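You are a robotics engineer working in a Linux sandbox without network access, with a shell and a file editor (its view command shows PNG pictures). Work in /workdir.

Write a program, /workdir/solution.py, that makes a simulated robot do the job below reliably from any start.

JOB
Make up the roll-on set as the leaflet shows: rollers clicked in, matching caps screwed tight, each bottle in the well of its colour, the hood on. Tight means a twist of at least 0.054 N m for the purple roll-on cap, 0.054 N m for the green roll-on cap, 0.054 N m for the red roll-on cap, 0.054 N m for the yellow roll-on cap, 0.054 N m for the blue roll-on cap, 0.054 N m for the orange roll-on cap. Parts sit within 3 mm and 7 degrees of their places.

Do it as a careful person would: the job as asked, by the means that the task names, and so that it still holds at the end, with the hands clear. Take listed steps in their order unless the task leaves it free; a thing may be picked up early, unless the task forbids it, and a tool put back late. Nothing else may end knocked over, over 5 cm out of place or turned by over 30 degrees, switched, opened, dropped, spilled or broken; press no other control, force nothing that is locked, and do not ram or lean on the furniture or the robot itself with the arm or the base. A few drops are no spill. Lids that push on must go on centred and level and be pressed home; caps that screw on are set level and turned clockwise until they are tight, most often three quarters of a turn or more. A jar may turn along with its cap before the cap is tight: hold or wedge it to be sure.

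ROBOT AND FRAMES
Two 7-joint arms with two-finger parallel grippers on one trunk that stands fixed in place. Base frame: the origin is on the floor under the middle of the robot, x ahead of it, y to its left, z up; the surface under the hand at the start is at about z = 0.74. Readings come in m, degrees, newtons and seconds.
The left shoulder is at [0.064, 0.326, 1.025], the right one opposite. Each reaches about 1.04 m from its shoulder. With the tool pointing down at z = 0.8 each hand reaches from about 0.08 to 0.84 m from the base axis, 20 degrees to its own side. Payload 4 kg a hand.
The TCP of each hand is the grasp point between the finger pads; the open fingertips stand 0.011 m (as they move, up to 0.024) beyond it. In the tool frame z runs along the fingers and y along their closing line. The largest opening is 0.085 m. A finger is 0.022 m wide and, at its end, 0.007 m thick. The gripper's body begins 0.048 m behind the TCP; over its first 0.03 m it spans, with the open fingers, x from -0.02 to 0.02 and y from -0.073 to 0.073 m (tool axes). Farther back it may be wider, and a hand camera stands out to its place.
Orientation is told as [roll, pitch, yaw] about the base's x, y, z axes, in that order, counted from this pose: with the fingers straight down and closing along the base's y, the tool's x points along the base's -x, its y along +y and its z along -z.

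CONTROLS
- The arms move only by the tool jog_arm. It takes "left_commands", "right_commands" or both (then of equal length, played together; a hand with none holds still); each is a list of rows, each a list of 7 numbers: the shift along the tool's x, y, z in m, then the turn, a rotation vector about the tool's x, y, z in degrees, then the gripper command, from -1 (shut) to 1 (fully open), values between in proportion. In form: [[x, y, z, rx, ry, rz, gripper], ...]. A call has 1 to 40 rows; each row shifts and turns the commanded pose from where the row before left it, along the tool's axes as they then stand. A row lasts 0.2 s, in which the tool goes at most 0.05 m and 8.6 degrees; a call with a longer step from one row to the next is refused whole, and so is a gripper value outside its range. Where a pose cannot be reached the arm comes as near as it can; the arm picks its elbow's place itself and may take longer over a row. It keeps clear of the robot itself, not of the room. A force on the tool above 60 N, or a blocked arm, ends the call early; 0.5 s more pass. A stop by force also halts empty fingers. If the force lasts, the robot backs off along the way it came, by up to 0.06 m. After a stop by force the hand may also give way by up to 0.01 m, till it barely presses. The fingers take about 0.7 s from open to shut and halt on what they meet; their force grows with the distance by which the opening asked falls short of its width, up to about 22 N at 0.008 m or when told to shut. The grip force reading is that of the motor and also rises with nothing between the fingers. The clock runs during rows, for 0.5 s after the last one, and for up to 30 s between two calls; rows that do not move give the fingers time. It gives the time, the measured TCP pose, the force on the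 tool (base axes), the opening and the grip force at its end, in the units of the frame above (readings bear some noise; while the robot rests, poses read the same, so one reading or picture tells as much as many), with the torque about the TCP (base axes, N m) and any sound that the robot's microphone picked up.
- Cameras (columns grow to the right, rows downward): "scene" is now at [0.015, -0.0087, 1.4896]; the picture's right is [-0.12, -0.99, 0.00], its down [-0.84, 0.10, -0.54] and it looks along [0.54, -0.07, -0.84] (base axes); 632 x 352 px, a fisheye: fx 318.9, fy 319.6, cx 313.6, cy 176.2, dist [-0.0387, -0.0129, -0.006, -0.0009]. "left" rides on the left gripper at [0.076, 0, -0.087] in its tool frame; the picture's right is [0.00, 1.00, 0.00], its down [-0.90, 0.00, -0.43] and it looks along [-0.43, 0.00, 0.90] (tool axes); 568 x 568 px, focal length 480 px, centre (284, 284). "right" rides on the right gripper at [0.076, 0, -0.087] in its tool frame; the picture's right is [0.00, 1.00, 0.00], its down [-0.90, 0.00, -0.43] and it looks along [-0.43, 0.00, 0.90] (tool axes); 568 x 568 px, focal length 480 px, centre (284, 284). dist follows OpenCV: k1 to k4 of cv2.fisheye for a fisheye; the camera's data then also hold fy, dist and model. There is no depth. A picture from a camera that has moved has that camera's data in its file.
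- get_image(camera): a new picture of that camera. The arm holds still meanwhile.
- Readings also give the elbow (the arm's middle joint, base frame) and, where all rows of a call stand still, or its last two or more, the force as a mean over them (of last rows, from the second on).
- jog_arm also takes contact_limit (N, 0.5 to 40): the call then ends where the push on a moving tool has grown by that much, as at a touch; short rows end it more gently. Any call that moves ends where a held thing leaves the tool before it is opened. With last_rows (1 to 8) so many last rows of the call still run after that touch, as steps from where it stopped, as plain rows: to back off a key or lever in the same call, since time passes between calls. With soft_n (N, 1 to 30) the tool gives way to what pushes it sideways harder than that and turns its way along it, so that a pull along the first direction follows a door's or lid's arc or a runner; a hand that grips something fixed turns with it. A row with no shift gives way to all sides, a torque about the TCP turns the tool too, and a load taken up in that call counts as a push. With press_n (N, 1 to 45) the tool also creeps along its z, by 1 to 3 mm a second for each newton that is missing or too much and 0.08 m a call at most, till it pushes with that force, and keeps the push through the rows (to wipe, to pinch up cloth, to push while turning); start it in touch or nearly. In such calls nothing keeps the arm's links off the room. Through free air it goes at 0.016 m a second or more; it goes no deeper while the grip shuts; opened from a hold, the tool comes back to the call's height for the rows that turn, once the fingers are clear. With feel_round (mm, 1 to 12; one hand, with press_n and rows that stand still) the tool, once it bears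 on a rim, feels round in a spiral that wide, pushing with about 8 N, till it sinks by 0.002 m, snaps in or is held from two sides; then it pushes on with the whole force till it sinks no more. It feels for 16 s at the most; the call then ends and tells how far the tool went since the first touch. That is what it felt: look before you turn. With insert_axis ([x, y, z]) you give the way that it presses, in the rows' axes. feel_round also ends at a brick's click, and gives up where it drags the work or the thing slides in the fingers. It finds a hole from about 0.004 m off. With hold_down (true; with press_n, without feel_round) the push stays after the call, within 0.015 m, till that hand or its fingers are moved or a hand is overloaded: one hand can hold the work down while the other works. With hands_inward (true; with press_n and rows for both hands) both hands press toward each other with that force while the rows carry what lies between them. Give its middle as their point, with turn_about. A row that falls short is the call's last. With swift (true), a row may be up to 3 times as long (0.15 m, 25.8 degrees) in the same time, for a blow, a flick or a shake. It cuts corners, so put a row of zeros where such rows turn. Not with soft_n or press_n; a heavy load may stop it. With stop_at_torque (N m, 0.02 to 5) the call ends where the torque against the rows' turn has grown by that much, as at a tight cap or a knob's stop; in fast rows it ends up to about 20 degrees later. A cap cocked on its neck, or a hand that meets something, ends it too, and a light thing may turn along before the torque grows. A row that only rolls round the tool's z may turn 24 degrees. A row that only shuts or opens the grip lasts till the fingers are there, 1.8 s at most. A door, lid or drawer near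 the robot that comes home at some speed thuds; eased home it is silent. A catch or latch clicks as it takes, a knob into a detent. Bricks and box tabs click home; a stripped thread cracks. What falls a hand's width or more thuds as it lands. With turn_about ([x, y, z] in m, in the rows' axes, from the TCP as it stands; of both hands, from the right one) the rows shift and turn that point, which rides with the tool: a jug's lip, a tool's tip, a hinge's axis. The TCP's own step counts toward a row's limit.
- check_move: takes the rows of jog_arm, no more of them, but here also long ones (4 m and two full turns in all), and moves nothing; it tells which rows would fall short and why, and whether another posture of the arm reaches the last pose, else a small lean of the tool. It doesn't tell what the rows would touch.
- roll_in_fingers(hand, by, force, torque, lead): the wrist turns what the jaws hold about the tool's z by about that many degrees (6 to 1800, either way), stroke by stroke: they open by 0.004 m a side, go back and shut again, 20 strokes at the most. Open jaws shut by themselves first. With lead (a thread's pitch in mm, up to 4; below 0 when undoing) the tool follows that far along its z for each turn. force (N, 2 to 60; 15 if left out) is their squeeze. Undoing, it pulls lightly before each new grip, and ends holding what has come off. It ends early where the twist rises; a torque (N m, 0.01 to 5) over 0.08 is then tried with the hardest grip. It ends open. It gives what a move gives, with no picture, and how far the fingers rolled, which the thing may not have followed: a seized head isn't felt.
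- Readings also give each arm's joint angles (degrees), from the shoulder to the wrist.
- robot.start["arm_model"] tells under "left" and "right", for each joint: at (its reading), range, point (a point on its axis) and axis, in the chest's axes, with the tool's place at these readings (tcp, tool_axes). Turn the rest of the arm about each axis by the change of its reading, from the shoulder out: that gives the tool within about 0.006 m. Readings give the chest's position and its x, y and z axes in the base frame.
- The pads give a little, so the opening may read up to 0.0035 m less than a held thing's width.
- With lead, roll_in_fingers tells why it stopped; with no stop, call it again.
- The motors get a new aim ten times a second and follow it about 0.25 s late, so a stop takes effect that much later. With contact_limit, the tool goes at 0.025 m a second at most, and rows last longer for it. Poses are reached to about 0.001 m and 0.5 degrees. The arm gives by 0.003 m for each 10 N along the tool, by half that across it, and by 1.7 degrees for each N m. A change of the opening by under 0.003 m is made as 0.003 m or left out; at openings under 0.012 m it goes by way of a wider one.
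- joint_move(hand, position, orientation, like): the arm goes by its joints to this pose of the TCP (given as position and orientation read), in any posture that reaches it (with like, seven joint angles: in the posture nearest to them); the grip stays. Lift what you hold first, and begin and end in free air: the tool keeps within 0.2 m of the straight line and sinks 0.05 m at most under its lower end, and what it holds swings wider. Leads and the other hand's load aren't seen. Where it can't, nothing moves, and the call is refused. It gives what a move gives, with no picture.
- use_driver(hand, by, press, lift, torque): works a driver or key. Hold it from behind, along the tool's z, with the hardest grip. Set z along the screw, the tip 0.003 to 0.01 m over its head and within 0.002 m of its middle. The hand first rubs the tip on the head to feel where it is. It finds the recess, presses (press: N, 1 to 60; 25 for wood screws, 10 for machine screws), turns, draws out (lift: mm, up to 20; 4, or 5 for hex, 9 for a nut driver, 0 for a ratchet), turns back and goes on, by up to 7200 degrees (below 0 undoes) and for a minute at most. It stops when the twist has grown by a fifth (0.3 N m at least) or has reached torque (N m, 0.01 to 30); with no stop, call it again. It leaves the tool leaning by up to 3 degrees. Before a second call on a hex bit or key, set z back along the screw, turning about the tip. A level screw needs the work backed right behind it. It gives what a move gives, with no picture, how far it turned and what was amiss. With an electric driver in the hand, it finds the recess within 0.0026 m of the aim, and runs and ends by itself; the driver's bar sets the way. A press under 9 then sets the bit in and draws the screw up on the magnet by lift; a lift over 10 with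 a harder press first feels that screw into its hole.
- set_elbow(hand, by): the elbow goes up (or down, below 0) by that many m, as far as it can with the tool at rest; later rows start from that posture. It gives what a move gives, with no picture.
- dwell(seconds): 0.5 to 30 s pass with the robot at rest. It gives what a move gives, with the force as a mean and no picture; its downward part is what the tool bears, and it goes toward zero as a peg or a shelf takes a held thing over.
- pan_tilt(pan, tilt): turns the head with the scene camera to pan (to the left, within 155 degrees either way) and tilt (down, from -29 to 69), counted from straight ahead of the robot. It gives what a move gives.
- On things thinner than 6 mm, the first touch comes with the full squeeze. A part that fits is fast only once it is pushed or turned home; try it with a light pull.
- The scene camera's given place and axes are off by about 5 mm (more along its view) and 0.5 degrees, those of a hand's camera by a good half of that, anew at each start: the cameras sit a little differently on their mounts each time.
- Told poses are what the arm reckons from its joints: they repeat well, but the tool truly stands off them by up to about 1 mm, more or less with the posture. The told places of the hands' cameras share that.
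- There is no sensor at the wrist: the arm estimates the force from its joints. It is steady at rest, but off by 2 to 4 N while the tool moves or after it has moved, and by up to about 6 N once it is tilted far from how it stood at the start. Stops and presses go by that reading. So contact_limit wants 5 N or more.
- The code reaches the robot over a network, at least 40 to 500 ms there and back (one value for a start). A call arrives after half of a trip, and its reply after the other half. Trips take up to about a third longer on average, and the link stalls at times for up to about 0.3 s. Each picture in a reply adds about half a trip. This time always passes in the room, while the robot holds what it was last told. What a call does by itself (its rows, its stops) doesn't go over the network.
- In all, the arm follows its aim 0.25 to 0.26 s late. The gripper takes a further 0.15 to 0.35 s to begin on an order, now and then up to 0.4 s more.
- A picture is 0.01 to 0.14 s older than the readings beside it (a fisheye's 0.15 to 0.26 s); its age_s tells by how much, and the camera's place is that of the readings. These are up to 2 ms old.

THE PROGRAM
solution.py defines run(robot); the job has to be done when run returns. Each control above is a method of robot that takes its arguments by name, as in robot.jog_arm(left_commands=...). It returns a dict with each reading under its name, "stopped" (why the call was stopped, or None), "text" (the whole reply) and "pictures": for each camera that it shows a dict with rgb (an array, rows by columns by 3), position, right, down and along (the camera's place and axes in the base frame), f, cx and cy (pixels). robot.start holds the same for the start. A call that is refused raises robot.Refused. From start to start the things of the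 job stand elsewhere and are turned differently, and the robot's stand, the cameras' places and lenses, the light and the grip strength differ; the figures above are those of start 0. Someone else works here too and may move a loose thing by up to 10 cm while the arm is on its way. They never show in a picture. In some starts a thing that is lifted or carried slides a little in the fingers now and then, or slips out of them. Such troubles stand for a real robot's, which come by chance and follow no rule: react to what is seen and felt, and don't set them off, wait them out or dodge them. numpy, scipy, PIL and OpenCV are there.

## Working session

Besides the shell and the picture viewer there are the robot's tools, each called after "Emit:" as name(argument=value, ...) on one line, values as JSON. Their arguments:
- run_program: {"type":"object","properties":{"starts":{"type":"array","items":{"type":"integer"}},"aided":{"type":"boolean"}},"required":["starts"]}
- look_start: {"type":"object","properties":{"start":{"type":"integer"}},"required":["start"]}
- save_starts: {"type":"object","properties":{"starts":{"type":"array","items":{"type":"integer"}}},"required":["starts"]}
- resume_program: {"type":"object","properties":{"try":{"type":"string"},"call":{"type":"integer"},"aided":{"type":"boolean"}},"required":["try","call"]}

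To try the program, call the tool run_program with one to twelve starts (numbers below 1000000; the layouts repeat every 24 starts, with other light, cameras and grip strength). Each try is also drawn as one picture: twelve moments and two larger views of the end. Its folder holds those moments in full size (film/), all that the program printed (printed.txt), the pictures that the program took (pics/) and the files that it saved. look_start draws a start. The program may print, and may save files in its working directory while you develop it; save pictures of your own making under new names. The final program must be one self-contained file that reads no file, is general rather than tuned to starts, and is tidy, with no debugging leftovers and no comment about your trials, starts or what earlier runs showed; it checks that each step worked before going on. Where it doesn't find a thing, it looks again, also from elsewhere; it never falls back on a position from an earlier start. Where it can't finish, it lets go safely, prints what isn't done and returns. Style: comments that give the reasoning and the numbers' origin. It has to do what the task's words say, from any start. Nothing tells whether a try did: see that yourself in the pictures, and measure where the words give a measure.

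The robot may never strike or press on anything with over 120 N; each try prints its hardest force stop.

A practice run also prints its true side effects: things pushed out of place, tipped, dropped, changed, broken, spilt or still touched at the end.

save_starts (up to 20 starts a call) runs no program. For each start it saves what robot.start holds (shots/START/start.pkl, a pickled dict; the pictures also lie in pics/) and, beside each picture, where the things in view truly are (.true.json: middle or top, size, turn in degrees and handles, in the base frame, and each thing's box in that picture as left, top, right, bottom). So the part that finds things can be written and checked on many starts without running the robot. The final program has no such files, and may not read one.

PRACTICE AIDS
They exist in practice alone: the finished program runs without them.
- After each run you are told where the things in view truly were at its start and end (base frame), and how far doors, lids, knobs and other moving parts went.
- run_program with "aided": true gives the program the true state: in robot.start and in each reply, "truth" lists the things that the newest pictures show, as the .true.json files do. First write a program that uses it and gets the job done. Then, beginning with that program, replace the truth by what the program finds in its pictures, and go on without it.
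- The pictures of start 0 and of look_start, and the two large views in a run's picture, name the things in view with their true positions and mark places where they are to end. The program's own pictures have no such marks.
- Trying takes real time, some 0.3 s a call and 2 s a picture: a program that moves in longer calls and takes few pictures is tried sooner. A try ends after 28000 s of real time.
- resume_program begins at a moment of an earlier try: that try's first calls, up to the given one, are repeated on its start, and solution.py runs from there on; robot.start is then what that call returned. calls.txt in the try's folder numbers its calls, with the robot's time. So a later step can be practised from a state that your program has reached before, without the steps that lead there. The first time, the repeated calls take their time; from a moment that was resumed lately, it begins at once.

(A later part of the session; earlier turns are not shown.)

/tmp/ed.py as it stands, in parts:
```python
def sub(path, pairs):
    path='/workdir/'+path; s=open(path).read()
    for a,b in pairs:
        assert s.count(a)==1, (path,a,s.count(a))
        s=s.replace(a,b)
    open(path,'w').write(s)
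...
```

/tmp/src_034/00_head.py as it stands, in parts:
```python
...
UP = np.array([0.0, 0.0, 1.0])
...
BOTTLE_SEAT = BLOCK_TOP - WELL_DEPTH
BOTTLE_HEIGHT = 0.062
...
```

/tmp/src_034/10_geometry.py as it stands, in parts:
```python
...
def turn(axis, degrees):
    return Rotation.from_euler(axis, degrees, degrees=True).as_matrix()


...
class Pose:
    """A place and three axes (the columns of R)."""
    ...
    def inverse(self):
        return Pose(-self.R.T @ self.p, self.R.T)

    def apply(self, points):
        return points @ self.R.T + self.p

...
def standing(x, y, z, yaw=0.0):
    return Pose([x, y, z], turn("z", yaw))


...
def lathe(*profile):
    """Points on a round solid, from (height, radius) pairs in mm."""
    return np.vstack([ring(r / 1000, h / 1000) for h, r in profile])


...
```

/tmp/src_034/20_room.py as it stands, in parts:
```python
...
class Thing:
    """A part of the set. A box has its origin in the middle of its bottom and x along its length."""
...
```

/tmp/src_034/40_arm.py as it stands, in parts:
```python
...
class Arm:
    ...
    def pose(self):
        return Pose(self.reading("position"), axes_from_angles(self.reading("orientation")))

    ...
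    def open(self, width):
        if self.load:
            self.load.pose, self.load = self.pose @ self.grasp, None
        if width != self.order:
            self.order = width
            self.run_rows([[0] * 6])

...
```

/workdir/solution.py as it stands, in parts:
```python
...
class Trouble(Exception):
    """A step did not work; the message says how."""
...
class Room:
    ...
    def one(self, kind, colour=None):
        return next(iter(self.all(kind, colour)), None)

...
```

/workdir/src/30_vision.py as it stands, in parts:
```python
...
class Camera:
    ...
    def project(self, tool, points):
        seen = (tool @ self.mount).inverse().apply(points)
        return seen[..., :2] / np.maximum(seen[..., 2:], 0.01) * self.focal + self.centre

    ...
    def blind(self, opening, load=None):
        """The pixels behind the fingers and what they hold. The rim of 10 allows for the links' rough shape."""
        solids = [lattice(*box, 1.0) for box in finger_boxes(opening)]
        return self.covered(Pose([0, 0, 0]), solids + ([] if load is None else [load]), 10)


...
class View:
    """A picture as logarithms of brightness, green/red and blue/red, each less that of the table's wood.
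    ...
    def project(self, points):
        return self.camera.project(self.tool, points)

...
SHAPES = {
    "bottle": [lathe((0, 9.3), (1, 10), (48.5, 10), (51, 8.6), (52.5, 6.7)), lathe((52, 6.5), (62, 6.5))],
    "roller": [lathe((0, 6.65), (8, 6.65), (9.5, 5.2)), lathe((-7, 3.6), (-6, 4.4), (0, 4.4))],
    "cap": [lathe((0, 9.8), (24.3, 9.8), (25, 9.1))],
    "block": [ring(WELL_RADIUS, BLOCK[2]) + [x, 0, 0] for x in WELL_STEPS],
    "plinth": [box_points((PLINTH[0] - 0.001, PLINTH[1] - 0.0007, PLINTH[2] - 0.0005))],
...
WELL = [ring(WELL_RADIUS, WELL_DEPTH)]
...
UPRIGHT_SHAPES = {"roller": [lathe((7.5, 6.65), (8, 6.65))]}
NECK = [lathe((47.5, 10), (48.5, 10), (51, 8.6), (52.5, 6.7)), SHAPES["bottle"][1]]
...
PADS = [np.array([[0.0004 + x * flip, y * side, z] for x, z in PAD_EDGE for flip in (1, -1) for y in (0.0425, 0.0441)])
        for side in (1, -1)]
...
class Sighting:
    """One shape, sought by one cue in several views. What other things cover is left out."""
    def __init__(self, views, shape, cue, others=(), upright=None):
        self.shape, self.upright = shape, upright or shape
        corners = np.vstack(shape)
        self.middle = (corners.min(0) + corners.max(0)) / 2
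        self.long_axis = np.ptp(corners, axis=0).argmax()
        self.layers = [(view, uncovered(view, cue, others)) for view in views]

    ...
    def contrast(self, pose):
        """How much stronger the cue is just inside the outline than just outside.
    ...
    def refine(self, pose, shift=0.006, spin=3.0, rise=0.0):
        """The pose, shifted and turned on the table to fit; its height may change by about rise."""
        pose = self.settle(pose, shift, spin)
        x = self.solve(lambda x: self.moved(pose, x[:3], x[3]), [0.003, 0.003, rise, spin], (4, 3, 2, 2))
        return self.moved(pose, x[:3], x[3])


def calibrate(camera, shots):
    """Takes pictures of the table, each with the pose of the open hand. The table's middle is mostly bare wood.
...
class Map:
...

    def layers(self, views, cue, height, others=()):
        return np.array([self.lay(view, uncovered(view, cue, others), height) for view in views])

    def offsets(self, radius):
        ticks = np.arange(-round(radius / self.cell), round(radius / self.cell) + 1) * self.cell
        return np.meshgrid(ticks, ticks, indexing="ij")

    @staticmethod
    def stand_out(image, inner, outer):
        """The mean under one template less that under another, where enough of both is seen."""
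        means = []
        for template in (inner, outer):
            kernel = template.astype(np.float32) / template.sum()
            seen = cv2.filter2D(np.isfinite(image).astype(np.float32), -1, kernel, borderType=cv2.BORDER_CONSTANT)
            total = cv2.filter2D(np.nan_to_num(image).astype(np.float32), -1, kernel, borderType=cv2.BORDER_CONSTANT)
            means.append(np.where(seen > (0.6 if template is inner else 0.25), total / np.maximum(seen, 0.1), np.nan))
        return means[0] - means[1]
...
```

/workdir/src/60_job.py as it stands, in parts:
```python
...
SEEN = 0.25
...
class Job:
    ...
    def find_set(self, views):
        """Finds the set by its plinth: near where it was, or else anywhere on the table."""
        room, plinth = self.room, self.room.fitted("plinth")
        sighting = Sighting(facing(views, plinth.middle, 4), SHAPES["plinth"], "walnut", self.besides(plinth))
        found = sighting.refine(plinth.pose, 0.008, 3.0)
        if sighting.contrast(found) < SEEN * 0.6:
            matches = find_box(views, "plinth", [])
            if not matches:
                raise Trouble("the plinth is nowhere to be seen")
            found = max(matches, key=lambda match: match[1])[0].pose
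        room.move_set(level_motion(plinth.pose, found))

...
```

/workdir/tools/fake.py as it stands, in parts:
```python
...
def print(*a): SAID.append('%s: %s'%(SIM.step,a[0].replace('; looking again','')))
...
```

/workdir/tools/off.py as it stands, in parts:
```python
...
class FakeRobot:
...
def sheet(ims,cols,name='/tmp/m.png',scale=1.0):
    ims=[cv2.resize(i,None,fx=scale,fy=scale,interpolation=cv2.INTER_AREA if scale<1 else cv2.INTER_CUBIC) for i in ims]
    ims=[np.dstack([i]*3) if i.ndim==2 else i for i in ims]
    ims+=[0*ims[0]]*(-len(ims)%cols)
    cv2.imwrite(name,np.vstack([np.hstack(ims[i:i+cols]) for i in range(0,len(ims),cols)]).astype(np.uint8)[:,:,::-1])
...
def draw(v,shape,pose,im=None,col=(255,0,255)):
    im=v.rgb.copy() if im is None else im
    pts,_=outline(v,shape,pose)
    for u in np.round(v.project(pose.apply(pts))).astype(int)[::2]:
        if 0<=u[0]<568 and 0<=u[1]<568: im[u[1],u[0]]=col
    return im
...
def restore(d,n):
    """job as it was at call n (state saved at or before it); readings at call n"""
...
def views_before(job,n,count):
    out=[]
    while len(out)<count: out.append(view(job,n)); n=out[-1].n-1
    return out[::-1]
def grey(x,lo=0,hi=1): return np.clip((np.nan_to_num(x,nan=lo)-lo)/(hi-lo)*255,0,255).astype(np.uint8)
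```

Emit:
run_program(starts=[78,79,80,81,82,83], aided=false)

```text
start 78: the program ran to its end; ended at 2868 s after 1291 calls; force stops 0; side effects: none; picture: runs/036_start78/film.png
truly, at the start (base frame, m): dark wooden plinth middle [0.734, -0.067, 0.747], turned -91.0 degrees; bamboo well block middle [0.539, -0.098, 0.755], turned -155.0 degrees; purple lavender roll-on bottle middle [0.846, 0.126, 0.771], turned -168.0 degrees; green tea tree roll-on bottle middle [0.606, 0.151, 0.771], turned 118.0 degrees; red rosehip roll-on bottle middle [0.56, 0.054, 0.771], turned 176.0 degrees; yellow chamomile roll-on bottle middle [0.641, 0.272, 0.771], turned -145.0 degrees; blue juniper roll-on bottle middle [0.5, 0.264, 0.771], turned -115.0 degrees; orange neroli roll-on bottle middle [0.616, -0.01, 0.771], turned -178.0 degrees; clear display hood middle [0.832, -0.12, 0.794], turned -88.0 degrees; white roller insert middle [0.646, -0.282, 0.747], turned 128.0 degrees; white roller insert middle [0.648, -0.342, 0.746], turned -122.0 degrees; white roller insert middle [0.524, -0.278, 0.746], turned 168.0 degrees; white roller insert middle [0.621, -0.442, 0.746], turned -50.0 degrees; white roller insert middle [0.627, -0.192, 0.746], turned -12.0 degrees; white roller insert middle [0.755, -0.223, 0.746], turned -14.0 degrees; purple roll-on cap middle [0.56, -0.326, 0.75], turned -134.0 degrees
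truly, at the end (base frame, m): dark wooden plinth middle [0.735, -0.067, 0.747], turned -91.0 degrees; bamboo well block middle [0.735, -0.066, 0.762], turned -91.0 degrees; yellow chamomile roll-on bottle middle [0.735, -0.084, 0.788], turned -148.0 degrees; blue juniper roll-on bottle middle [0.733, -0.119, 0.788], turned -123.0 degrees; orange neroli roll-on bottle middle [0.733, -0.154, 0.788], turned -125.0 degrees; clear display hood middle [0.735, -0.067, 0.808], turned -91.0 degrees; yellow roll-on cap middle [0.735, -0.084, 0.822], turned 179.0 degrees; blue roll-on cap middle [0.733, -0.119, 0.822], turned -180.0 degrees; orange roll-on cap middle [0.733, -0.154, 0.822], turned 175.0 degrees; white neck ring middle [0.645, -0.495, 0.756], turned -90.0 degrees; ring rest middle [0.645, -0.495, 0.748], turned -90.0 degrees

start 79: the program ran to its end; ended at 3029 s after 1652 calls; force stops 0; side effects: none; picture: runs/036_start79/film.png
truly, at the start (base frame, m): dark wooden plinth middle [0.625, 0.01, 0.747], turned -90.0 degrees; bamboo well block middle [0.45, -0.048, 0.755], turned -167.0 degrees; purple lavender roll-on bottle middle [0.6, 0.323, 0.771], turned 164.0 degrees; green tea tree roll-on bottle middle [0.695, -0.073, 0.771], turned 147.0 degrees; red rosehip roll-on bottle middle [0.614, 0.163, 0.771], turned -48.0 degrees; yellow chamomile roll-on bottle middle [0.414, 0.051, 0.771], turned -116.0 degrees; blue juniper roll-on bottle middle [0.629, 0.209, 0.771], turned 81.0 degrees; orange neroli roll-on bottle middle [0.464, 0.049, 0.771], turned 137.0 degrees; clear display hood middle [0.752, 0.058, 0.794], turned -88.0 degrees; white roller insert middle [0.687, -0.01, 0.746], turned 35.0 degrees; white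 roller insert middle [0.567, -0.31, 0.746], turned -131.0 degrees; white roller insert middle [0.755, -0.153, 0.746], turned 38.0 degrees; white roller insert middle [0.559, 0.109, 0.746], turned 173.0 degrees; white roller insert middle [0.54, 0.036, 0.746], turned 159.0 degrees; white roller insert middle [0.754, -0.071, 0.747], turned 93.0 degrees; purple roll-on cap middle [0.433, -0.345, 0.75], turned -96.0 degrees
truly, at the end (base frame, m): dark wooden plinth middle [0.626, 0.011, 0.747], turned -90.0 degrees; bamboo well block middle [0.627, 0.012, 0.762], turned -90.0 degrees; purple lavender roll-on bottle middle [0.627, 0.099, 0.788], turned -106.0 degrees; green tea tree roll-on bottle middle [0.627, 0.064, 0.788], turned -147.0 degrees; red rosehip roll-on bottle middle [0.626, 0.029, 0.788], turned 11.0 degrees; yellow chamomile roll-on bottle middle [0.626, -0.006, 0.788], turned -16.0 degrees; blue juniper roll-on bottle middle [0.626, -0.041, 0.788], turned 170.0 degrees; orange neroli roll-on bottle middle [0.626, -0.076, 0.788], turned -133.0 degrees; clear display hood middle [0.479, 0.363, 0.794], turned 0.0 degrees; white roller insert middle [0.626, -0.041, 0.821], turned -166.0 degrees; white roller insert middle [0.626, -0.006, 0.821], turned 169.0 degrees; white roller insert middle [0.627, 0.064, 0.821], turned 178.0 degrees; white roller insert middle [0.626, 0.029, 0.821], turned -169.0 degrees; white roller insert middle [0.626, -0.076, 0.821], turned 75.0 degrees; purple roll-on cap middle [0.627, 0.099, 0.827], turned -180.0 degrees; green roll-on cap middle [0.643, 0.379, 0.75], turned 171.0 degrees
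the set is not where it was; looking again
the set is not where it was; looking again
the set is not where it was; looking again
the set is not where it was; looking again
the set is not where it was; looking again
the set is not where it was; looking again
the set is not where it was; looking again
the set is not where it was; looking again
not done: fit the green cap
not done: fit the red cap
not done: fit the yellow cap
not done: fit the blue cap
not done: fit the orange cap
not done: tighten the purple cap
not done: tighten the green cap
not done: tighten the red cap
not done: tighten the yellow cap
not done: tighten the blue cap
not done: tighten the orange cap
not done: fit the hood

start 80: the program ran to its end; ended at 4013 s after 1715 calls; force stops 0; side effects: none; picture: runs/036_start80/film.png
truly, at the start (base frame, m): dark wooden plinth middle [0.689, 0.025, 0.747], turned -96.0 degrees; bamboo well block middle [0.604, 0.002, 0.755], turned -93.0 degrees; purple lavender roll-on bottle middle [0.428, 0.082, 0.771], turned 45.0 degrees; green tea tree roll-on bottle middle [0.746, 0.372, 0.771], turned 78.0 degrees; red rosehip roll-on bottle middle [0.555, 0.279, 0.771], turned 54.0 degrees; yellow chamomile roll-on bottle middle [0.613, 0.285, 0.771], turned 72.0 degrees; blue juniper roll-on bottle middle [0.594, 0.161, 0.771], turned 66.0 degrees; orange neroli roll-on bottle middle [0.779, 0.271, 0.771], turned -161.0 degrees; clear display hood middle [0.782, -0.012, 0.794], turned -87.0 degrees; white roller insert middle [0.572, -0.136, 0.746], turned 164.0 degrees; white roller insert middle [0.728, -0.127, 0.746], turned 24.0 degrees; white roller insert middle [0.601, -0.203, 0.746], turned -141.0 degrees; white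 roller insert middle [0.78, -0.155, 0.746], turned 162.0 degrees; white roller insert middle [0.532, -0.091, 0.746], turned 68.0 degrees; white roller insert middle [0.424, -0.099, 0.746], turned -110.0 degrees; purple roll-on cap middle [0.393, -0.261, 0.75], turned 55.0 degrees
truly, at the end (base frame, m): dark wooden plinth middle [0.7, 0.038, 0.747], turned -94.0 degrees; bamboo well block middle [0.7, 0.039, 0.762], turned -94.0 degrees; purple lavender roll-on bottle middle [0.706, 0.126, 0.788], turned 133.0 degrees; green tea tree roll-on bottle middle [0.704, 0.091, 0.788], turned 120.0 degrees; red rosehip roll-on bottle middle [0.701, 0.056, 0.788], turned -81.0 degrees; yellow chamomile roll-on bottle middle [0.699, 0.021, 0.788], turned 120.0 degrees; orange neroli roll-on bottle middle [0.693, -0.049, 0.788], turned 125.0 degrees; clear display hood middle [0.701, 0.038, 0.808], turned 86.0 degrees; purple roll-on cap middle [0.706, 0.126, 0.822], turned 179.0 degrees; green roll-on cap middle [0.704, 0.091, 0.822], turned 161.0 degrees; red roll-on cap middle [0.701, 0.056, 0.822], turned 179.0 degrees; yellow roll-on cap middle [0.699, 0.021, 0.822], turned 176.0 degrees; blue roll-on cap middle [0.696, -0.014, 0.822], turned -160.0 degrees; orange roll-on cap middle [0.693, -0.049, 0.822], turned 172.0 degrees; tall gold cap middle [0.595, -0.58, 0.757], turned -90.0 degrees; ring rest middle [0.595, -0.395, 0.748], turned -90.0 degrees
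the block does not go in; looking again
the block slipped out of the fingers; looking again

start 81: the program ran to its end; ended at 2865 s after 1407 calls; force stops 0; side effects: none; picture: runs/036_start81/film.png
truly, at the start (base frame, m): dark wooden plinth middle [0.626, -0.158, 0.747], turned -87.0 degrees; bamboo well block middle [0.475, 0.045, 0.755], turned 176.0 degrees; purple lavender roll-on bottle middle [0.727, -0.123, 0.771], turned 121.0 degrees; green tea tree roll-on bottle middle [0.743, 0.099, 0.771], turned 149.0 degrees; red rosehip roll-on bottle middle [0.644, 0.104, 0.771], turned -143.0 degrees; yellow chamomile roll-on bottle middle [0.533, -0.104, 0.771], turned -41.0 degrees; blue juniper roll-on bottle middle [0.689, 0.068, 0.771], turned 147.0 degrees; orange neroli roll-on bottle middle [0.746, -0.006, 0.771], turned -83.0 degrees; clear display hood middle [0.407, -0.252, 0.794], turned -87.0 degrees; white roller insert middle [0.753, -0.222, 0.746], turned 123.0 degrees; white roller insert middle [0.714, -0.065, 0.746], turned 123.0 degrees; white roller insert middle [0.751, -0.315, 0.746], turned -170.0 degrees; white roller insert middle [0.465, -0.021, 0.746], turned 124.0 degrees; white roller insert middle [0.709, -0.278, 0.746], turned 82.0 degrees; purple roll-on cap middle [0.697, -0.229, 0.75], turned 102.0 degrees; green roll-on cap middle [0.492, 0.157, 0.75], turned -81.0 degrees
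truly, at the end (base frame, m): dark wooden plinth middle [0.626, -0.156, 0.747], turned -87.0 degrees; bamboo well block middle [0.626, -0.156, 0.762], turned -87.0 degrees; yellow chamomile roll-on bottle middle [0.627, -0.174, 0.788], turned 57.0 degrees; blue juniper roll-on bottle middle [0.629, -0.208, 0.788], turned -115.0 degrees; orange neroli roll-on bottle middle [0.631, -0.243, 0.788], turned 18.0 degrees; clear display hood middle [0.627, -0.157, 0.808], turned -87.0 degrees; purple roll-on cap middle [0.621, -0.069, 0.822], turned 178.0 degrees; green roll-on cap middle [0.623, -0.104, 0.822], turned -177.0 degrees; red roll-on cap middle [0.625, -0.139, 0.822], turned -177.0 degrees; yellow roll-on cap middle [0.627, -0.174, 0.822], turned -172.0 degrees; blue roll-on cap middle [0.629, -0.208, 0.822], turned 178.0 degrees; orange roll-on cap middle [0.631, -0.243, 0.822], turned -179.0 degrees; ring rest middle [0.545, -0.545, 0.748], turned -90.0 degrees; purple tester lipstick middle [0.622, 0.536, 0.777], turned -98.0 degrees; purple scent flask middle [0.6, -0.63, 0.779], turned -90.0 degrees; roller holder middle [0.625, -0.365, 0.747], turned -90.0 degrees
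the roller is not where it was; looking again

start 82: the program ran to its end; ended at 3038 s after 1406 calls; force stops 0; side effects: none; picture: runs/036_start82/film.png
truly, at the start (base frame, m): dark wooden plinth middle [0.625, -0.09, 0.747], turned -90.0 degrees; bamboo well block middle [0.525, -0.09, 0.755], turned -90.0 degrees; purple lavender roll-on bottle middle [0.764, 0.15, 0.771], turned 81.0 degrees; green tea tree roll-on bottle middle [0.387, 0.221, 0.771], turned -139.0 degrees; red rosehip roll-on bottle middle [0.599, 0.201, 0.771], turned 25.0 degrees; yellow chamomile roll-on bottle middle [0.379, 0.012, 0.771], turned -26.0 degrees; blue juniper roll-on bottle middle [0.684, -0.072, 0.771], turned -7.0 degrees; orange neroli roll-on bottle middle [0.454, -0.029, 0.771], turned 35.0 degrees; clear display hood middle [0.735, -0.09, 0.794], turned -90.0 degrees; white roller insert middle [0.571, -0.111, 0.746], turned 95.0 degrees; white roller insert middle [0.706, -0.262, 0.746], turned 65.0 degrees; white roller insert middle [0.403, -0.104, 0.746], turned -5.0 degrees; white roller insert middle [0.58, -0.243, 0.746], turned -141.0 degrees; white roller insert middle [0.669, -0.444, 0.746], turned 61.0 degrees; purple roll-on cap middle [0.447, -0.107, 0.75], turned -22.0 degrees; green roll-on cap middle [0.473, 0.026, 0.75], turned -89.0 degrees
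truly, at the end (base frame, m): dark wooden plinth middle [0.625, -0.091, 0.747], turned -90.0 degrees; bamboo well block middle [0.625, -0.091, 0.762], turned -90.0 degrees; yellow chamomile roll-on bottle middle [0.625, -0.108, 0.788], turned 55.0 degrees; blue juniper roll-on bottle middle [0.625, -0.144, 0.788], turned 79.0 degrees; orange neroli roll-on bottle middle [0.625, -0.179, 0.788], turned 125.0 degrees; clear display hood middle [0.625, -0.092, 0.808], turned 90.0 degrees; red roll-on cap middle [0.625, -0.074, 0.822], turned -174.0 degrees; yellow roll-on cap middle [0.625, -0.108, 0.822], turned 178.0 degrees; blue roll-on cap middle [0.625, -0.144, 0.822], turned -177.0 degrees; orange roll-on cap middle [0.625, -0.179, 0.822], turned -177.0 degrees; ring rest middle [0.545, -0.495, 0.748], turned -90.0 degrees; purple scent flask middle [0.6, -0.58, 0.779], turned -90.0 degrees; tall gold cap middle [0.545, -0.68, 0.757], turned -90.0 degrees; purple tester lipstick middle [0.622, 0.586, 0.777], turned -98.0 degrees; roller holder middle [0.625, -0.315, 0.747], turned -90.0 degrees
the purple bottle is nowhere to be seen; looking again
the fingers did not get the roller; looking again

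start 83: the program ran to its end; ended at 2652 s after 1282 calls; force stops 0; side effects: none; picture: runs/036_start83/film.png
truly, at the start (base frame, m): dark wooden plinth middle [0.672, -0.123, 0.747], turned -93.0 degrees; bamboo well block middle [0.582, -0.193, 0.755], turned 83.0 degrees; purple lavender roll-on bottle middle [0.528, -0.007, 0.771], turned 135.0 degrees; green tea tree roll-on bottle middle [0.474, -0.128, 0.771], turned 43.0 degrees; red rosehip roll-on bottle middle [0.456, -0.014, 0.771], turned 146.0 degrees; yellow chamomile roll-on bottle middle [0.709, 0.113, 0.771], turned 113.0 degrees; blue juniper roll-on bottle middle [0.565, 0.136, 0.771], turned 18.0 degrees; orange neroli roll-on bottle middle [0.703, 0.156, 0.771], turned -8.0 degrees; clear display hood middle [0.762, -0.135, 0.794], turned -86.0 degrees; white roller insert middle [0.78, -0.318, 0.746], turned -49.0 degrees; white roller insert middle [0.492, -0.078, 0.746], turned -31.0 degrees; white roller insert middle [0.676, -0.495, 0.746], turned 155.0 degrees; white roller insert middle [0.557, -0.335, 0.746], turned 19.0 degrees; white roller insert middle [0.553, -0.459, 0.746], turned -174.0 degrees; white roller insert middle [0.435, -0.387, 0.746], turned 94.0 degrees; purple roll-on cap middle [0.615, -0.467, 0.75], turned -103.0 degrees
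truly, at the end (base frame, m): dark wooden plinth middle [0.674, -0.123, 0.747], turned -93.0 degrees; bamboo well block middle [0.674, -0.123, 0.762], turned -93.0 degrees; yellow chamomile roll-on bottle middle [0.673, -0.14, 0.788], turned 95.0 degrees; blue juniper roll-on bottle middle [0.671, -0.175, 0.788], turned 98.0 degrees; orange neroli roll-on bottle middle [0.669, -0.211, 0.788], turned 89.0 degrees; clear display hood middle [0.674, -0.123, 0.808], turned 87.0 degrees; yellow roll-on cap middle [0.673, -0.14, 0.822], turned 172.0 degrees; blue roll-on cap middle [0.671, -0.175, 0.822], turned 172.0 degrees; orange roll-on cap middle [0.669, -0.211, 0.822], turned -62.0 degrees; white neck ring middle [0.595, -0.545, 0.756], turned -90.0 degrees; ring rest middle [0.595, -0.545, 0.748], turned -90.0 degrees; purple tester lipstick middle [0.672, 0.536, 0.777], turned -98.0 degrees; purple scent flask middle [0.65, -0.63, 0.779], turned -90.0 degrees
the fingers did not get the orange cap; looking again
```

```bash
cd /workdir; export OMP_NUM_THREADS=1; ls runs/036_start79/pics/*.png | sed 's#.*/##' | sort -n | awk -F_ '$1>690' | tr '\n' ' ' | cut -c1-1500; echo; cat runs/036_start79/pics/$(ls runs/036_start79/pics | grep json | sort -n | tail -1)
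```

```text
702_right.png 704_right.png 729_right.png 731_right.png 749_right.png 751_right.png 775_right.png 781_right.png 783_right.png 801_right.png 803_right.png 805_right.png 824_left.png 829_left.png 831_left.png 849_left.png 851_left.png 868_left.png 874_left.png 877_left.png 880_left.png 883_left.png 886_left.png 889_left.png 892_left.png 895_left.png 902_right.png 905_right.png 911_right.png 915_right.png 918_right.png 921_right.png 924_right.png 927_right.png 930_right.png 933_right.png 936_right.png 939_right.png 947_left.png 952_left.png 954_left.png 972_left.png 974_left.png 991_left.png 997_left.png 1001_left.png 1004_left.png 1007_left.png 1010_left.png 1013_left.png 1016_left.png 1019_left.png 1025_right.png 1028_right.png 1034_right.png 1038_right.png 1041_right.png 1044_right.png 1047_right.png 1051_right.png 1054_right.png 1057_right.png 1060_right.png 1063_right.png 1070_left.png 1075_left.png 1077_left.png 1096_left.png 1098_left.png 1115_left.png 1120_left.png 1124_left.png 1127_left.png 1130_left.png 1133_left.png 1136_left.png 1139_left.png 1142_left.png 1148_right.png 1154_right.png 1157_right.png 1161_right.png 1164_right.png 1167_right.png 1170_right.png 1173_right.png 1176_right.png 1179_right.png 1182_right.png 1185_right.png 1192_left.png 1197_left.png 1199_left.png 1218_left.png 1220_left.png 1237_left.png 1243_left.png 1247_left.png 1250_left.png 1253_left.png 1256_left.png 1259_left.png 1262_left.png 1265_left.png 1272_right.png 1275_right.png 1281_right.

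{"position": [0.5063, 0.0277, 0.9833], "right": [0.001, -1.0, 0.0019], "down": [-0.8251, -0.0019, -0.5651], "along": [0.5651, -0.001, -0.8251], "f": 480.4, "cx": 284.0, "cy": 284.0, "age_s": 0.038}
```

```bash
cd /workdir; cat > /tmp/s79.py <<'E'
import cv2,numpy as np,glob
ims=[]
for n in (801,803,849,851,972,974):
    f=glob.glob(f'/workdir/runs/036_start79/pics/{n}_*.png')[0]; im=cv2.imread(f); cv2.putText(im,str(n),(5,20),0,0.7,(0,255,255),2); ims.append(im)
cv2.imwrite('/tmp/m.png',np.vstack([np.hstack(ims[i:i+3]) for i in range(0,len(ims),3)]))
E
python /tmp/s79.py
```

```text
(no output)
```

View /tmp/m.png

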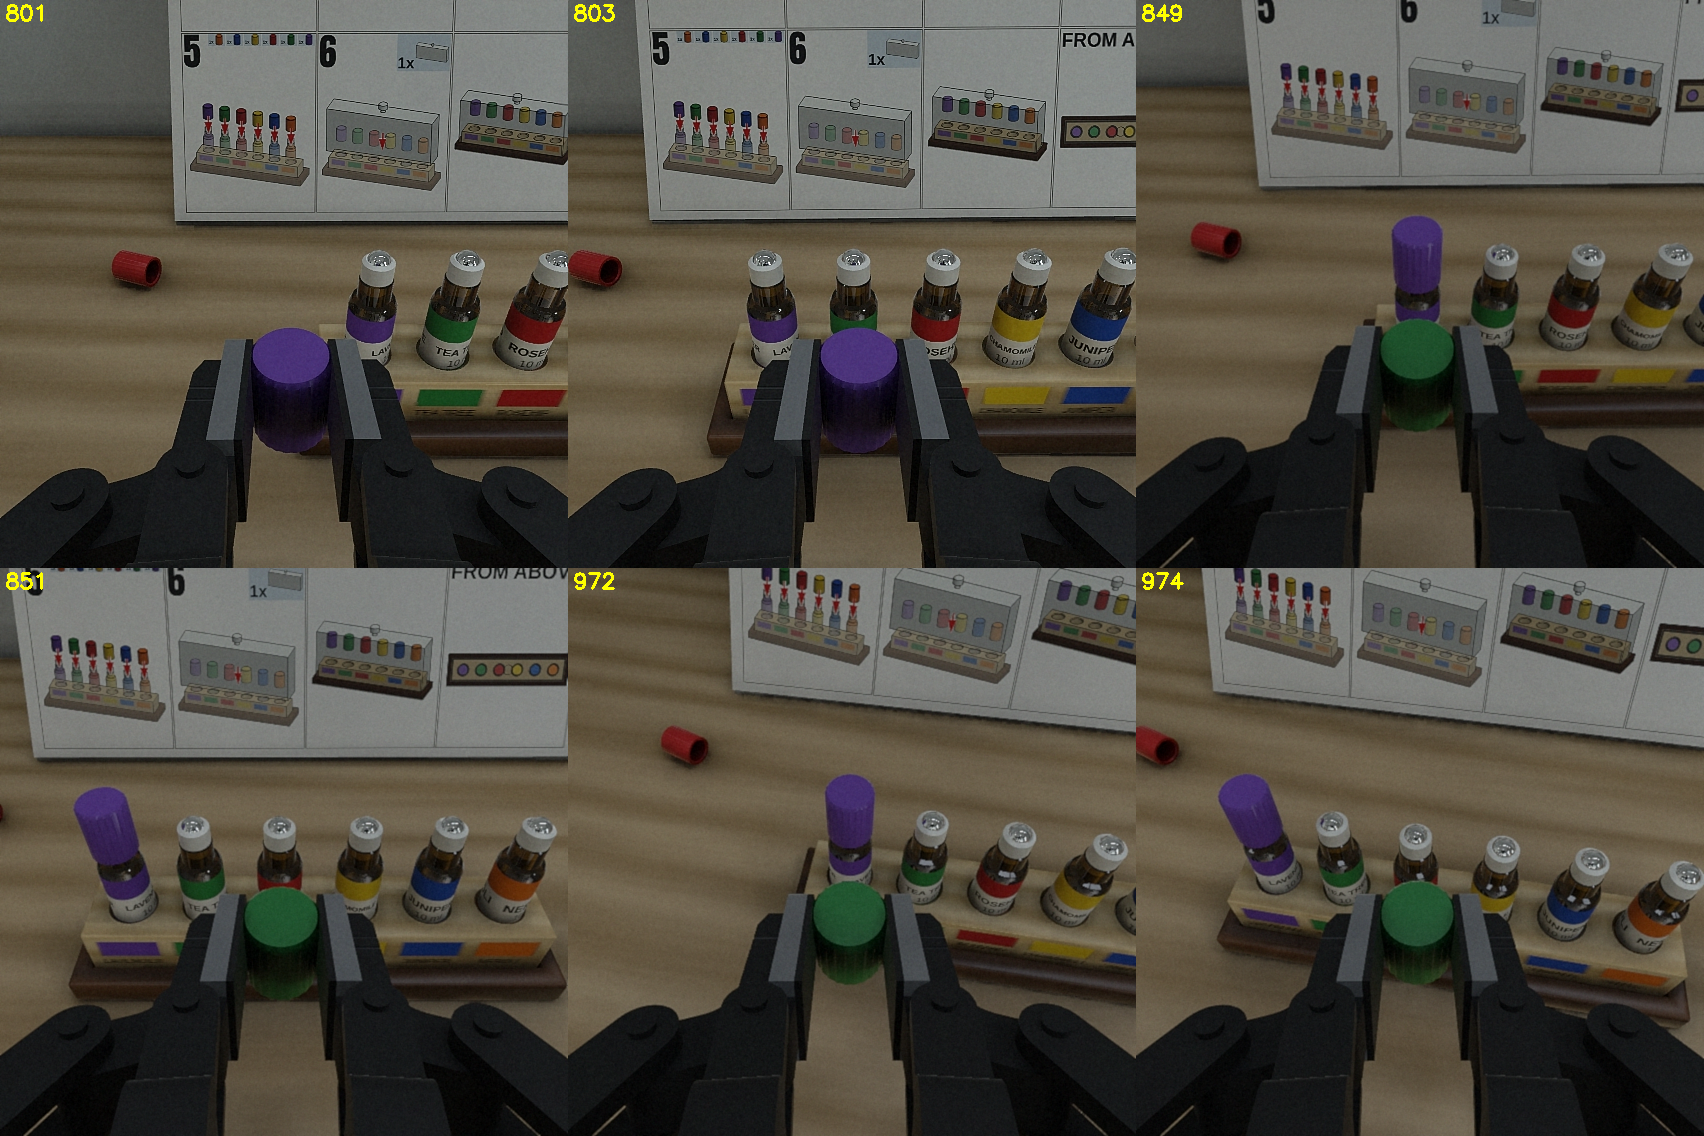

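Emit:
save_starts(starts=[79])

```text
shots/79: start.pkl, pics/000_scene.true.json, pics/000_right.true.json, pics/000_left.true.json
```

```bash
cd /workdir; export OMP_NUM_THREADS=1; cat > /tmp/r79.py <<'E'
exec(open('/workdir/tools/off.py').read())
import json
D='/workdir/runs/036_start79/pics/'
start=pickle.load(open('/workdir/shots/79/start.pkl','rb')); job=Job(FakeRobot(start))
told={a.name:a.camera.mount for a in job.arms}
files=sorted(glob.glob(D+'*.png'),key=lambda f:int(os.path.basename(f).split('_')[0]))
def shot(f):
    j=json.load(open(f[:-3]+'json')); name=f.split('_')[-1][:-4]
    R=Rotation.from_matrix(np.array([j['right'],j['down'],j['along']]).T).as_matrix()
    return cv2.imread(f)[:,:,::-1].copy(),Pose(j['position'],R)@told[name].inverse()
for a,k in zip(job.arms,(9,12)):
    fs=[f for f in files if a.name in f and not os.path.basename(f).startswith('000')][:k]
    calibrate(a.camera,[shot(f) for f in fs]); print(a.name,a.camera.focal,told[a.name].p,1000*(a.camera.mount.p-told[a.name].p),np.degrees(Rotation.from_matrix(a.camera.mount.R@told[a.name].R.T).as_rotvec()),a.camera.wood)
def V(n,w=0.02):
    f=glob.glob(D+f'{n}_*.png')[0]; a=job.arms['right' in f]; rgb,tool=shot(f)
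    load=Pose([0,0,0.012],turn('y',78)).apply(lathe((-12.5,9.8),(12.5,9.8)))
    v=View(rgb,a.camera,tool,a.camera.blind(w,load)); v.rgb=rgb; return v
if __name__=='__main__':
  ims=[]
  for ns,y in (((801,803),0.099),((849,851),0.064),((972,974),0.064),((1096,1098),0.064)):
    vs=[V(n) for n in ns]; pose=standing(0.627,y,BOTTLE_SEAT); roller=Thing('roller',pose+UP*(BOTTLE_HEIGHT+0.007))
    s=Sighting(vs,NECK,'dark',[roller]); f=s.refine(pose,0.007,0.0,0.0005)
    print(ns,'true %.2f'%s.contrast(pose),'found %.2f'%s.contrast(f),1000*(f.p-pose.p))
    for v,(_,img) in zip(vs,s.layers):
        c=v.project(pose.apply(UP*0.055)).astype(int); sl=(slice(c[1]-50,c[1]+50),slice(c[0]-50,c[0]+50))
        ims+=[draw(v,NECK,f,draw(v,NECK,pose,np.clip(v.rgb*1.8,0,255).astype(np.uint8),(0,255,255)))[sl],np.dstack([grey(img,-0.5,1.5)]*3)[sl]]
  sheet(ims,4,scale=3)
E
python /tmp/r79.py
```

```text
left 480.4 [ 0.0766 -0.0002 -0.0856] [-1.9697  0.6017 -1.9017] [-0.1988  0.0922  0.11  ] [ 4.5567 -0.1144 -0.3322]
right 480.4 [ 0.0757  0.0011 -0.0872] [-1.1282 -3.039   7.7726] [-0.294  -0.2656  0.116 ] [ 4.5268 -0.0975 -0.3088]
(801, 803) true 0.12 found 0.61 [0.6256 1.8751 0.2454]
(849, 851) true 0.34 found 0.45 [-2.4021 -0.092  -0.3504]
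(972, 974) true 0.24 found 0.46 [-2.3258 -0.608  -0.404 ]
(1096, 1098) true 0.24 found 0.45 [-2.2816 -0.3495 -0.4782]
```

View /tmp/m.png

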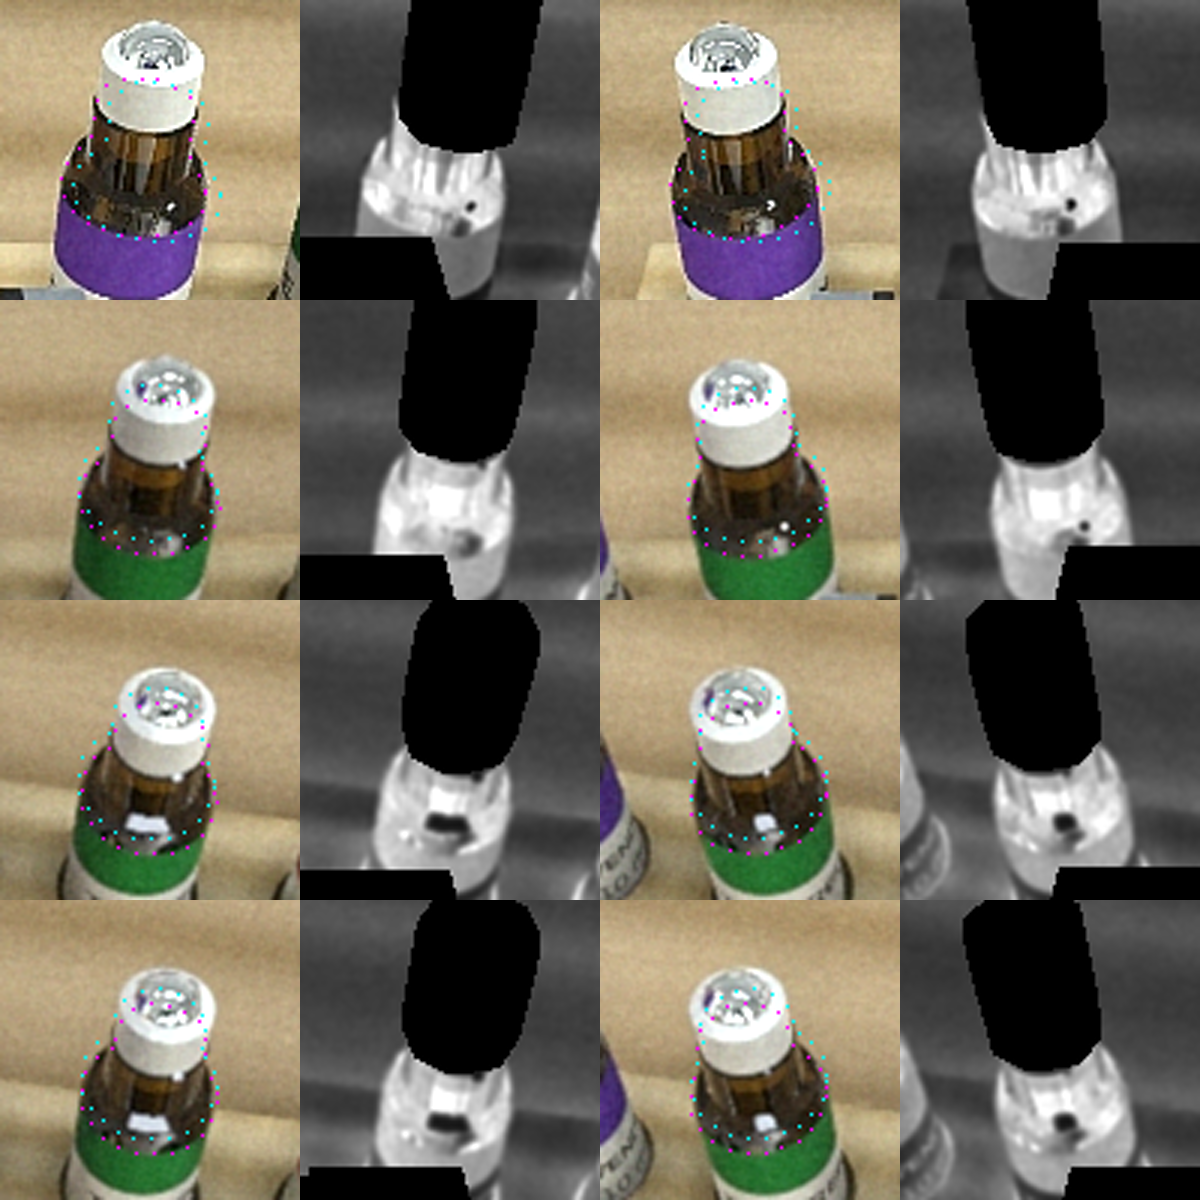

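```bash
cd /workdir; export OMP_NUM_THREADS=1; cat > /tmp/r79b.py <<'E'
__name__='x'
exec(open('/tmp/r79.py').read())
for ns in ((849,851),(972,974)):
    vs=[V(n) for n in ns]
    mid=(vs[0].tool.p+vs[1].tool.p)/2; print(ns,'mid',mid,'tool z',vs[0].tool.R[:,2],'goal',mid+0.075*vs[0].tool.R[:,2])
    for dx in (-6,-4,-2,0,2,4):
        row=[]
        for dy in (-2,0,2,4):
            pose=standing(0.627+dx/1000,0.064+dy/1000,BOTTLE_SEAT); roller=Thing('roller',pose+UP*(BOTTLE_HEIGHT+0.007))
            s=Sighting(vs,NECK,'dark',[roller]); f=s.refine(pose,0.007,0.0,0.0005); e=1000*(f.p-[0.627,0.064,BOTTLE_SEAT])
            row.append('%5.2f (%5.1f %4.1f)'%(s.contrast(f),e[0],e[1]))
        print(dx,' | '.join(row))
E
python /tmp/r79b.py
```

```text
left 480.4 [ 0.0766 -0.0002 -0.0856] [-1.9697  0.6017 -1.9017] [-0.1988  0.0922  0.11  ] [ 4.5567 -0.1144 -0.3322]
right 480.4 [ 0.0757  0.0011 -0.0872] [-1.1282 -3.039   7.7726] [-0.294  -0.2656  0.116 ] [ 4.5268 -0.0975 -0.3088]
(849, 851) mid [0.5375 0.0636 0.8562] tool z [ 0.9381 -0.0078 -0.3464] goal [0.6078 0.063  0.8302]
-6  0.45 ( -2.6 -0.1) |  0.45 ( -2.5 -0.1) |  0.45 ( -2.6 -0.1) |  0.32 ( -2.5 -0.2)
-4  0.45 ( -2.5 -0.0) |  0.45 ( -2.5 -0.1) |  0.45 ( -2.5 -0.2) |  0.34 ( -2.5 -0.2)
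-2  0.45 ( -2.4 -0.1) |  0.44 ( -2.4 -0.1) |  0.44 ( -2.4 -0.1) |  0.35 ( -2.4 -0.2)
0  0.44 ( -2.4 -0.1) |  0.45 ( -2.4 -0.1) |  0.40 ( -2.4 -0.2) |  0.36 ( -2.4 -0.2)
2  0.41 ( -2.4 -0.1) |  0.43 ( -2.3 -0.1) |  0.40 ( -2.4 -0.1) |  0.36 ( -2.3 -0.2)
4  0.39 ( -2.2 -0.1) |  0.38 ( -2.3 -0.1) |  0.37 ( -2.3 -0.1) |  0.34 ( -1.1 -0.1)
(972, 974) mid [0.5436 0.0491 0.8732] tool z [ 0.8502  0.1425 -0.5068] goal [0.6074 0.0598 0.8352]
-6  0.46 ( -2.4 -0.6) |  0.45 ( -2.4 -0.6) |  0.36 ( -2.3 -0.5) |  0.27 ( -2.3 -0.4)
-4  0.45 ( -2.3 -0.6) |  0.47 ( -2.4 -0.6) |  0.39 ( -2.3 -0.6) |  0.30 ( -2.3 -0.6)
-2  0.45 ( -2.3 -0.6) |  0.47 ( -2.3 -0.6) |  0.45 ( -2.3 -0.6) |  0.33 ( -2.3 -0.6)
0  0.46 ( -2.3 -0.6) |  0.46 ( -2.3 -0.6) |  0.41 ( -2.3 -0.6) |  0.35 ( -2.3 -0.7)
2  0.42 ( -2.3 -0.6) |  0.43 ( -2.3 -0.6) |  0.41 ( -2.3 -0.6) |  0.35 ( -2.3 -0.6)
4  0.38 ( -2.3 -0.6) |  0.39 ( -2.3 -0.6) |  0.03 (  3.2  2.8) |  0.34 ( -2.3 -0.6)
```

```bash
cd /workdir; export OMP_NUM_THREADS=1; cat > /tmp/r79c.py <<'E'
__name__='x'
exec(open('/tmp/r79.py').read())
for ns,y in (((801,803),0.099),((849,851),0.064),((972,974),0.064),((1218,1220),0.064)):
    vs=[V(n) for n in ns]; row=[]
    for spin in range(0,180,15):
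        pose=standing(0.626,y,BOTTLE_SEAT,spin); roller=Thing('roller',pose+UP*(BOTTLE_HEIGHT+0.007))
        s=Sighting(vs,NECK,'dark',[roller]); f=s.refine(pose,0.007,0.0,0.0005); c=s.contrast(f); s.long_axis=2
        row.append('%.2f/%.2f'%(c,s.contrast(f)))
    print(ns,' '.join(row))
for k,sh in list(SHAPES.items())+[('well',WELL),('neck',NECK),('uproller',UPRIGHT_SHAPES['roller'])]: print(k,np.ptp(np.vstack(sh),axis=0))
E
python /tmp/r79c.py
```

```text
left 480.4 [ 0.0766 -0.0002 -0.0856] [-1.9697  0.6017 -1.9017] [-0.1988  0.0922  0.11  ] [ 4.5567 -0.1144 -0.3322]
right 480.4 [ 0.0757  0.0011 -0.0872] [-1.1282 -3.039   7.7726] [-0.294  -0.2656  0.116 ] [ 4.5268 -0.0975 -0.3088]
(801, 803) 0.61/0.50 0.64/0.59 0.66/0.53 0.61/0.50 0.55/0.59 0.44/0.53 0.37/0.50 0.42/0.59 0.51/0.53 0.62/0.50 0.66/0.59 0.62/0.53
(849, 851) 0.45/0.54 0.46/0.56 0.53/0.60 0.46/0.54 0.31/0.56 0.16/0.60 0.10/0.54 0.22/0.56 0.44/0.60 0.49/0.54 0.54/0.56 0.50/0.60
(972, 974) 0.46/0.41 0.44/0.43 0.45/0.42 0.43/0.41 0.35/0.43 0.20/0.42 0.10/0.41 0.10/0.43 0.21/0.42 0.39/0.41 0.46/0.43 0.46/0.42
(1218, 1220) 0.45/0.40 0.43/0.42 0.44/0.43 0.42/0.40 0.34/0.42 0.19/0.43 0.08/0.40 0.08/0.42 0.22/0.43 0.37/0.40 0.45/0.42 0.45/0.43
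bottle [0.02  0.02  0.062]
roller [0.0133 0.0133 0.0165]
cap [0.0196 0.0196 0.025 ]
block [0.198 0.023 0.   ]
plinth [0.235  0.0593 0.0135]
hood [0.224 0.046 0.   ]
well [0.023 0.023 0.   ]
neck [0.02   0.02   0.0145]
uproller [0.0133 0.0133 0.0005]
```

```bash
cd /workdir; export OMP_NUM_THREADS=1; cp solution.py /tmp/solution_034.py; cat > /tmp/e4.py <<'E'
exec(open('/tmp/ed.py').read())
sub('src/30_vision.py',[('''        self.long_axis = np.ptp(corners, axis=0).argmax()
''','''        # A bottle's neck is wider than it is high, but only its sides stand out: its height counts as its length.
        self.long_axis = (np.ptp(corners, axis=0) * [1, 1, 1.5]).argmax()
''')])
sub('src/60_job.py',[('''    @staticmethod
    def sight(arm, tool,''','''    def sight(self, arm, tool,'''),('''        if sighting.contrast(found) < SEEN * 0.6:
            raise Trouble("the set is not where it was")
        return found
''','''        # After each failure the set has been found anew, so a weak outline is more likely to be the true one.
        if sighting.contrast(found) < SEEN * 0.6 - 0.02 * self.shake:
            raise Trouble("the set is not where it was")
        return found
''')])
E
python /tmp/e4.py; grep -n '\.sight(' src/*.py | cut -c1-140
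cat > /tmp/nk.py <<'E'
exec(open('/workdir/tools/off.py').read())
import re
for k,sh in list(SHAPES.items())+[('well',WELL),('neck',NECK),('pads',PADS)]:
    if Sighting([],sh,'dark').long_axis!=np.ptp(np.vstack(sh),axis=0).argmax(): print('axis changed:',k)
for d in sys.argv[1:]:
    job=restore(d,400); out=[]; off=[]
    for l in open(f'/workdir/runs/{d}/notes.txt'):
        m=re.match(r'(fit|press|tighten|survey) (\w*) (\w*) +\(call (\d+)',l)
        if m: step=m.groups()
        m=re.match(r'  align \[(\d+)\]',l)
        if m and step[0]=='fit' and step[1] in('roller','cap'):
            st=pickle.load(open(f'/workdir/runs/{d}/state{step[3]}.pkl','rb')); vs=views_before(job,int(m.group(1)),2)
            pose=[Pose(*t['pose']) for t in st['things'] if t['kind']=='bottle' and t['colour']==step[2]][0]
            def c(pose):
                s=Sighting(vs,NECK,'dark',[Thing('roller',pose+UP*(BOTTLE_HEIGHT+0.007))]*(step[1]=='cap')); return s.contrast(s.refine(pose,0.007,0.0,0.0005))
            out.append(min(c(pose@standing(0,0,0,a)) for a in (0,10,20))); off.append(c(pose+[0.03,0.0175,0]))
    print(d,'true',np.round(out,2),'wrong place',np.round(off,2),flush=True)
E
(timeout 200 python /tmp/nk.py 033_start60 033_start62 033_start64 > /tmp/a.txt 2>&1 & timeout 200 python /tmp/nk.py 033_start61 033_start63 033_start65 > /tmp/b.txt 2>&1; wait); cat /tmp/a.txt /tmp/b.txt; python /tmp/r79c.py | sed -n 3,6p
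```

```text
src/60_job.py:315:        motion = level_motion(pose, self.sight(arm, tool, shape, cue, pose, others))
src/60_job.py:505:            return self.sight(arm, tool, SHAPES["cap"], cap.colour, rest + -sunk * axis, rise=0.004).p + 0.001 * axis
src/60_job.py:545:        seen = self.sight(holder, hold, SHAPES[kind], colour, cap.pose)
axis changed: neck
033_start60 true [0.86 0.78 0.82 0.95 0.86 0.88 0.57 0.55 0.52 0.6  0.43 0.65] wrong place [ 0.02 -0.02 -0.01  0.01  0.01 -0.02  0.    0.01  0.03  0.01  0.   -0.01]
033_start62 true [0.75 0.74 0.69 0.83 0.76 0.86 0.69 0.67 0.58 0.58 0.71 0.61] wrong place [ 0.07 -0.02  0.01  0.   -0.   -0.04  0.    0.02 -0.02 -0.02  0.    0.02]
033_start64 true [0.89 0.78 0.8  0.9  0.87 0.86 0.57 0.51 0.49 0.67 0.62 0.6 ] wrong place [ 0.02  0.01 -0.    0.   -0.    0.   -0.01 -0.01  0.   -0.01 -0.    0.01]
axis changed: neck
033_start61 true [0.75 0.84 0.84 0.89 0.83 0.87 0.53 0.5  0.48 0.56 0.55 0.75] wrong place [ 0.02 -0.01 -0.02  0.03  0.03  0.01 -0.   -0.01 -0.09 -0.   -0.01 -0.12]
033_start63 true [0.72 0.74 0.78 0.84 0.8  0.82 0.7  0.75 0.68 0.63 0.74 0.7 ] wrong place [ 0.03  0.01  0.   -0.    0.    0.   -0.01  0.01  0.02 -0.01  0.02  0.02]
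033_start65 true [0.88 0.88 0.89 0.93 0.87 0.82 0.61 0.5  0.46 0.55 0.61 0.67] wrong place [-0.05  0.01  0.01  0.03 -0.01 -0.01 -0.   -0.04 -0.06 -0.04 -0.02  0.01]
(801, 803) 0.50/0.50 0.59/0.59 0.53/0.53 0.50/0.50 0.59/0.59 0.53/0.53 0.50/0.50 0.59/0.59 0.53/0.53 0.50/0.50 0.59/0.59 0.53/0.53
(849, 851) 0.54/0.54 0.56/0.56 0.60/0.60 0.54/0.54 0.56/0.56 0.60/0.60 0.54/0.54 0.56/0.56 0.60/0.60 0.54/0.54 0.56/0.56 0.60/0.60
(972, 974) 0.41/0.41 0.43/0.43 0.42/0.42 0.41/0.41 0.43/0.43 0.42/0.42 0.41/0.41 0.43/0.43 0.42/0.42 0.41/0.41 0.43/0.43 0.42/0.42
(1218, 1220) 0.40/0.40 0.42/0.42 0.43/0.43 0.40/0.40 0.42/0.42 0.43/0.43 0.40/0.40 0.42/0.42 0.43/0.43 0.40/0.40 0.42/0.42 0.43/0.43
```

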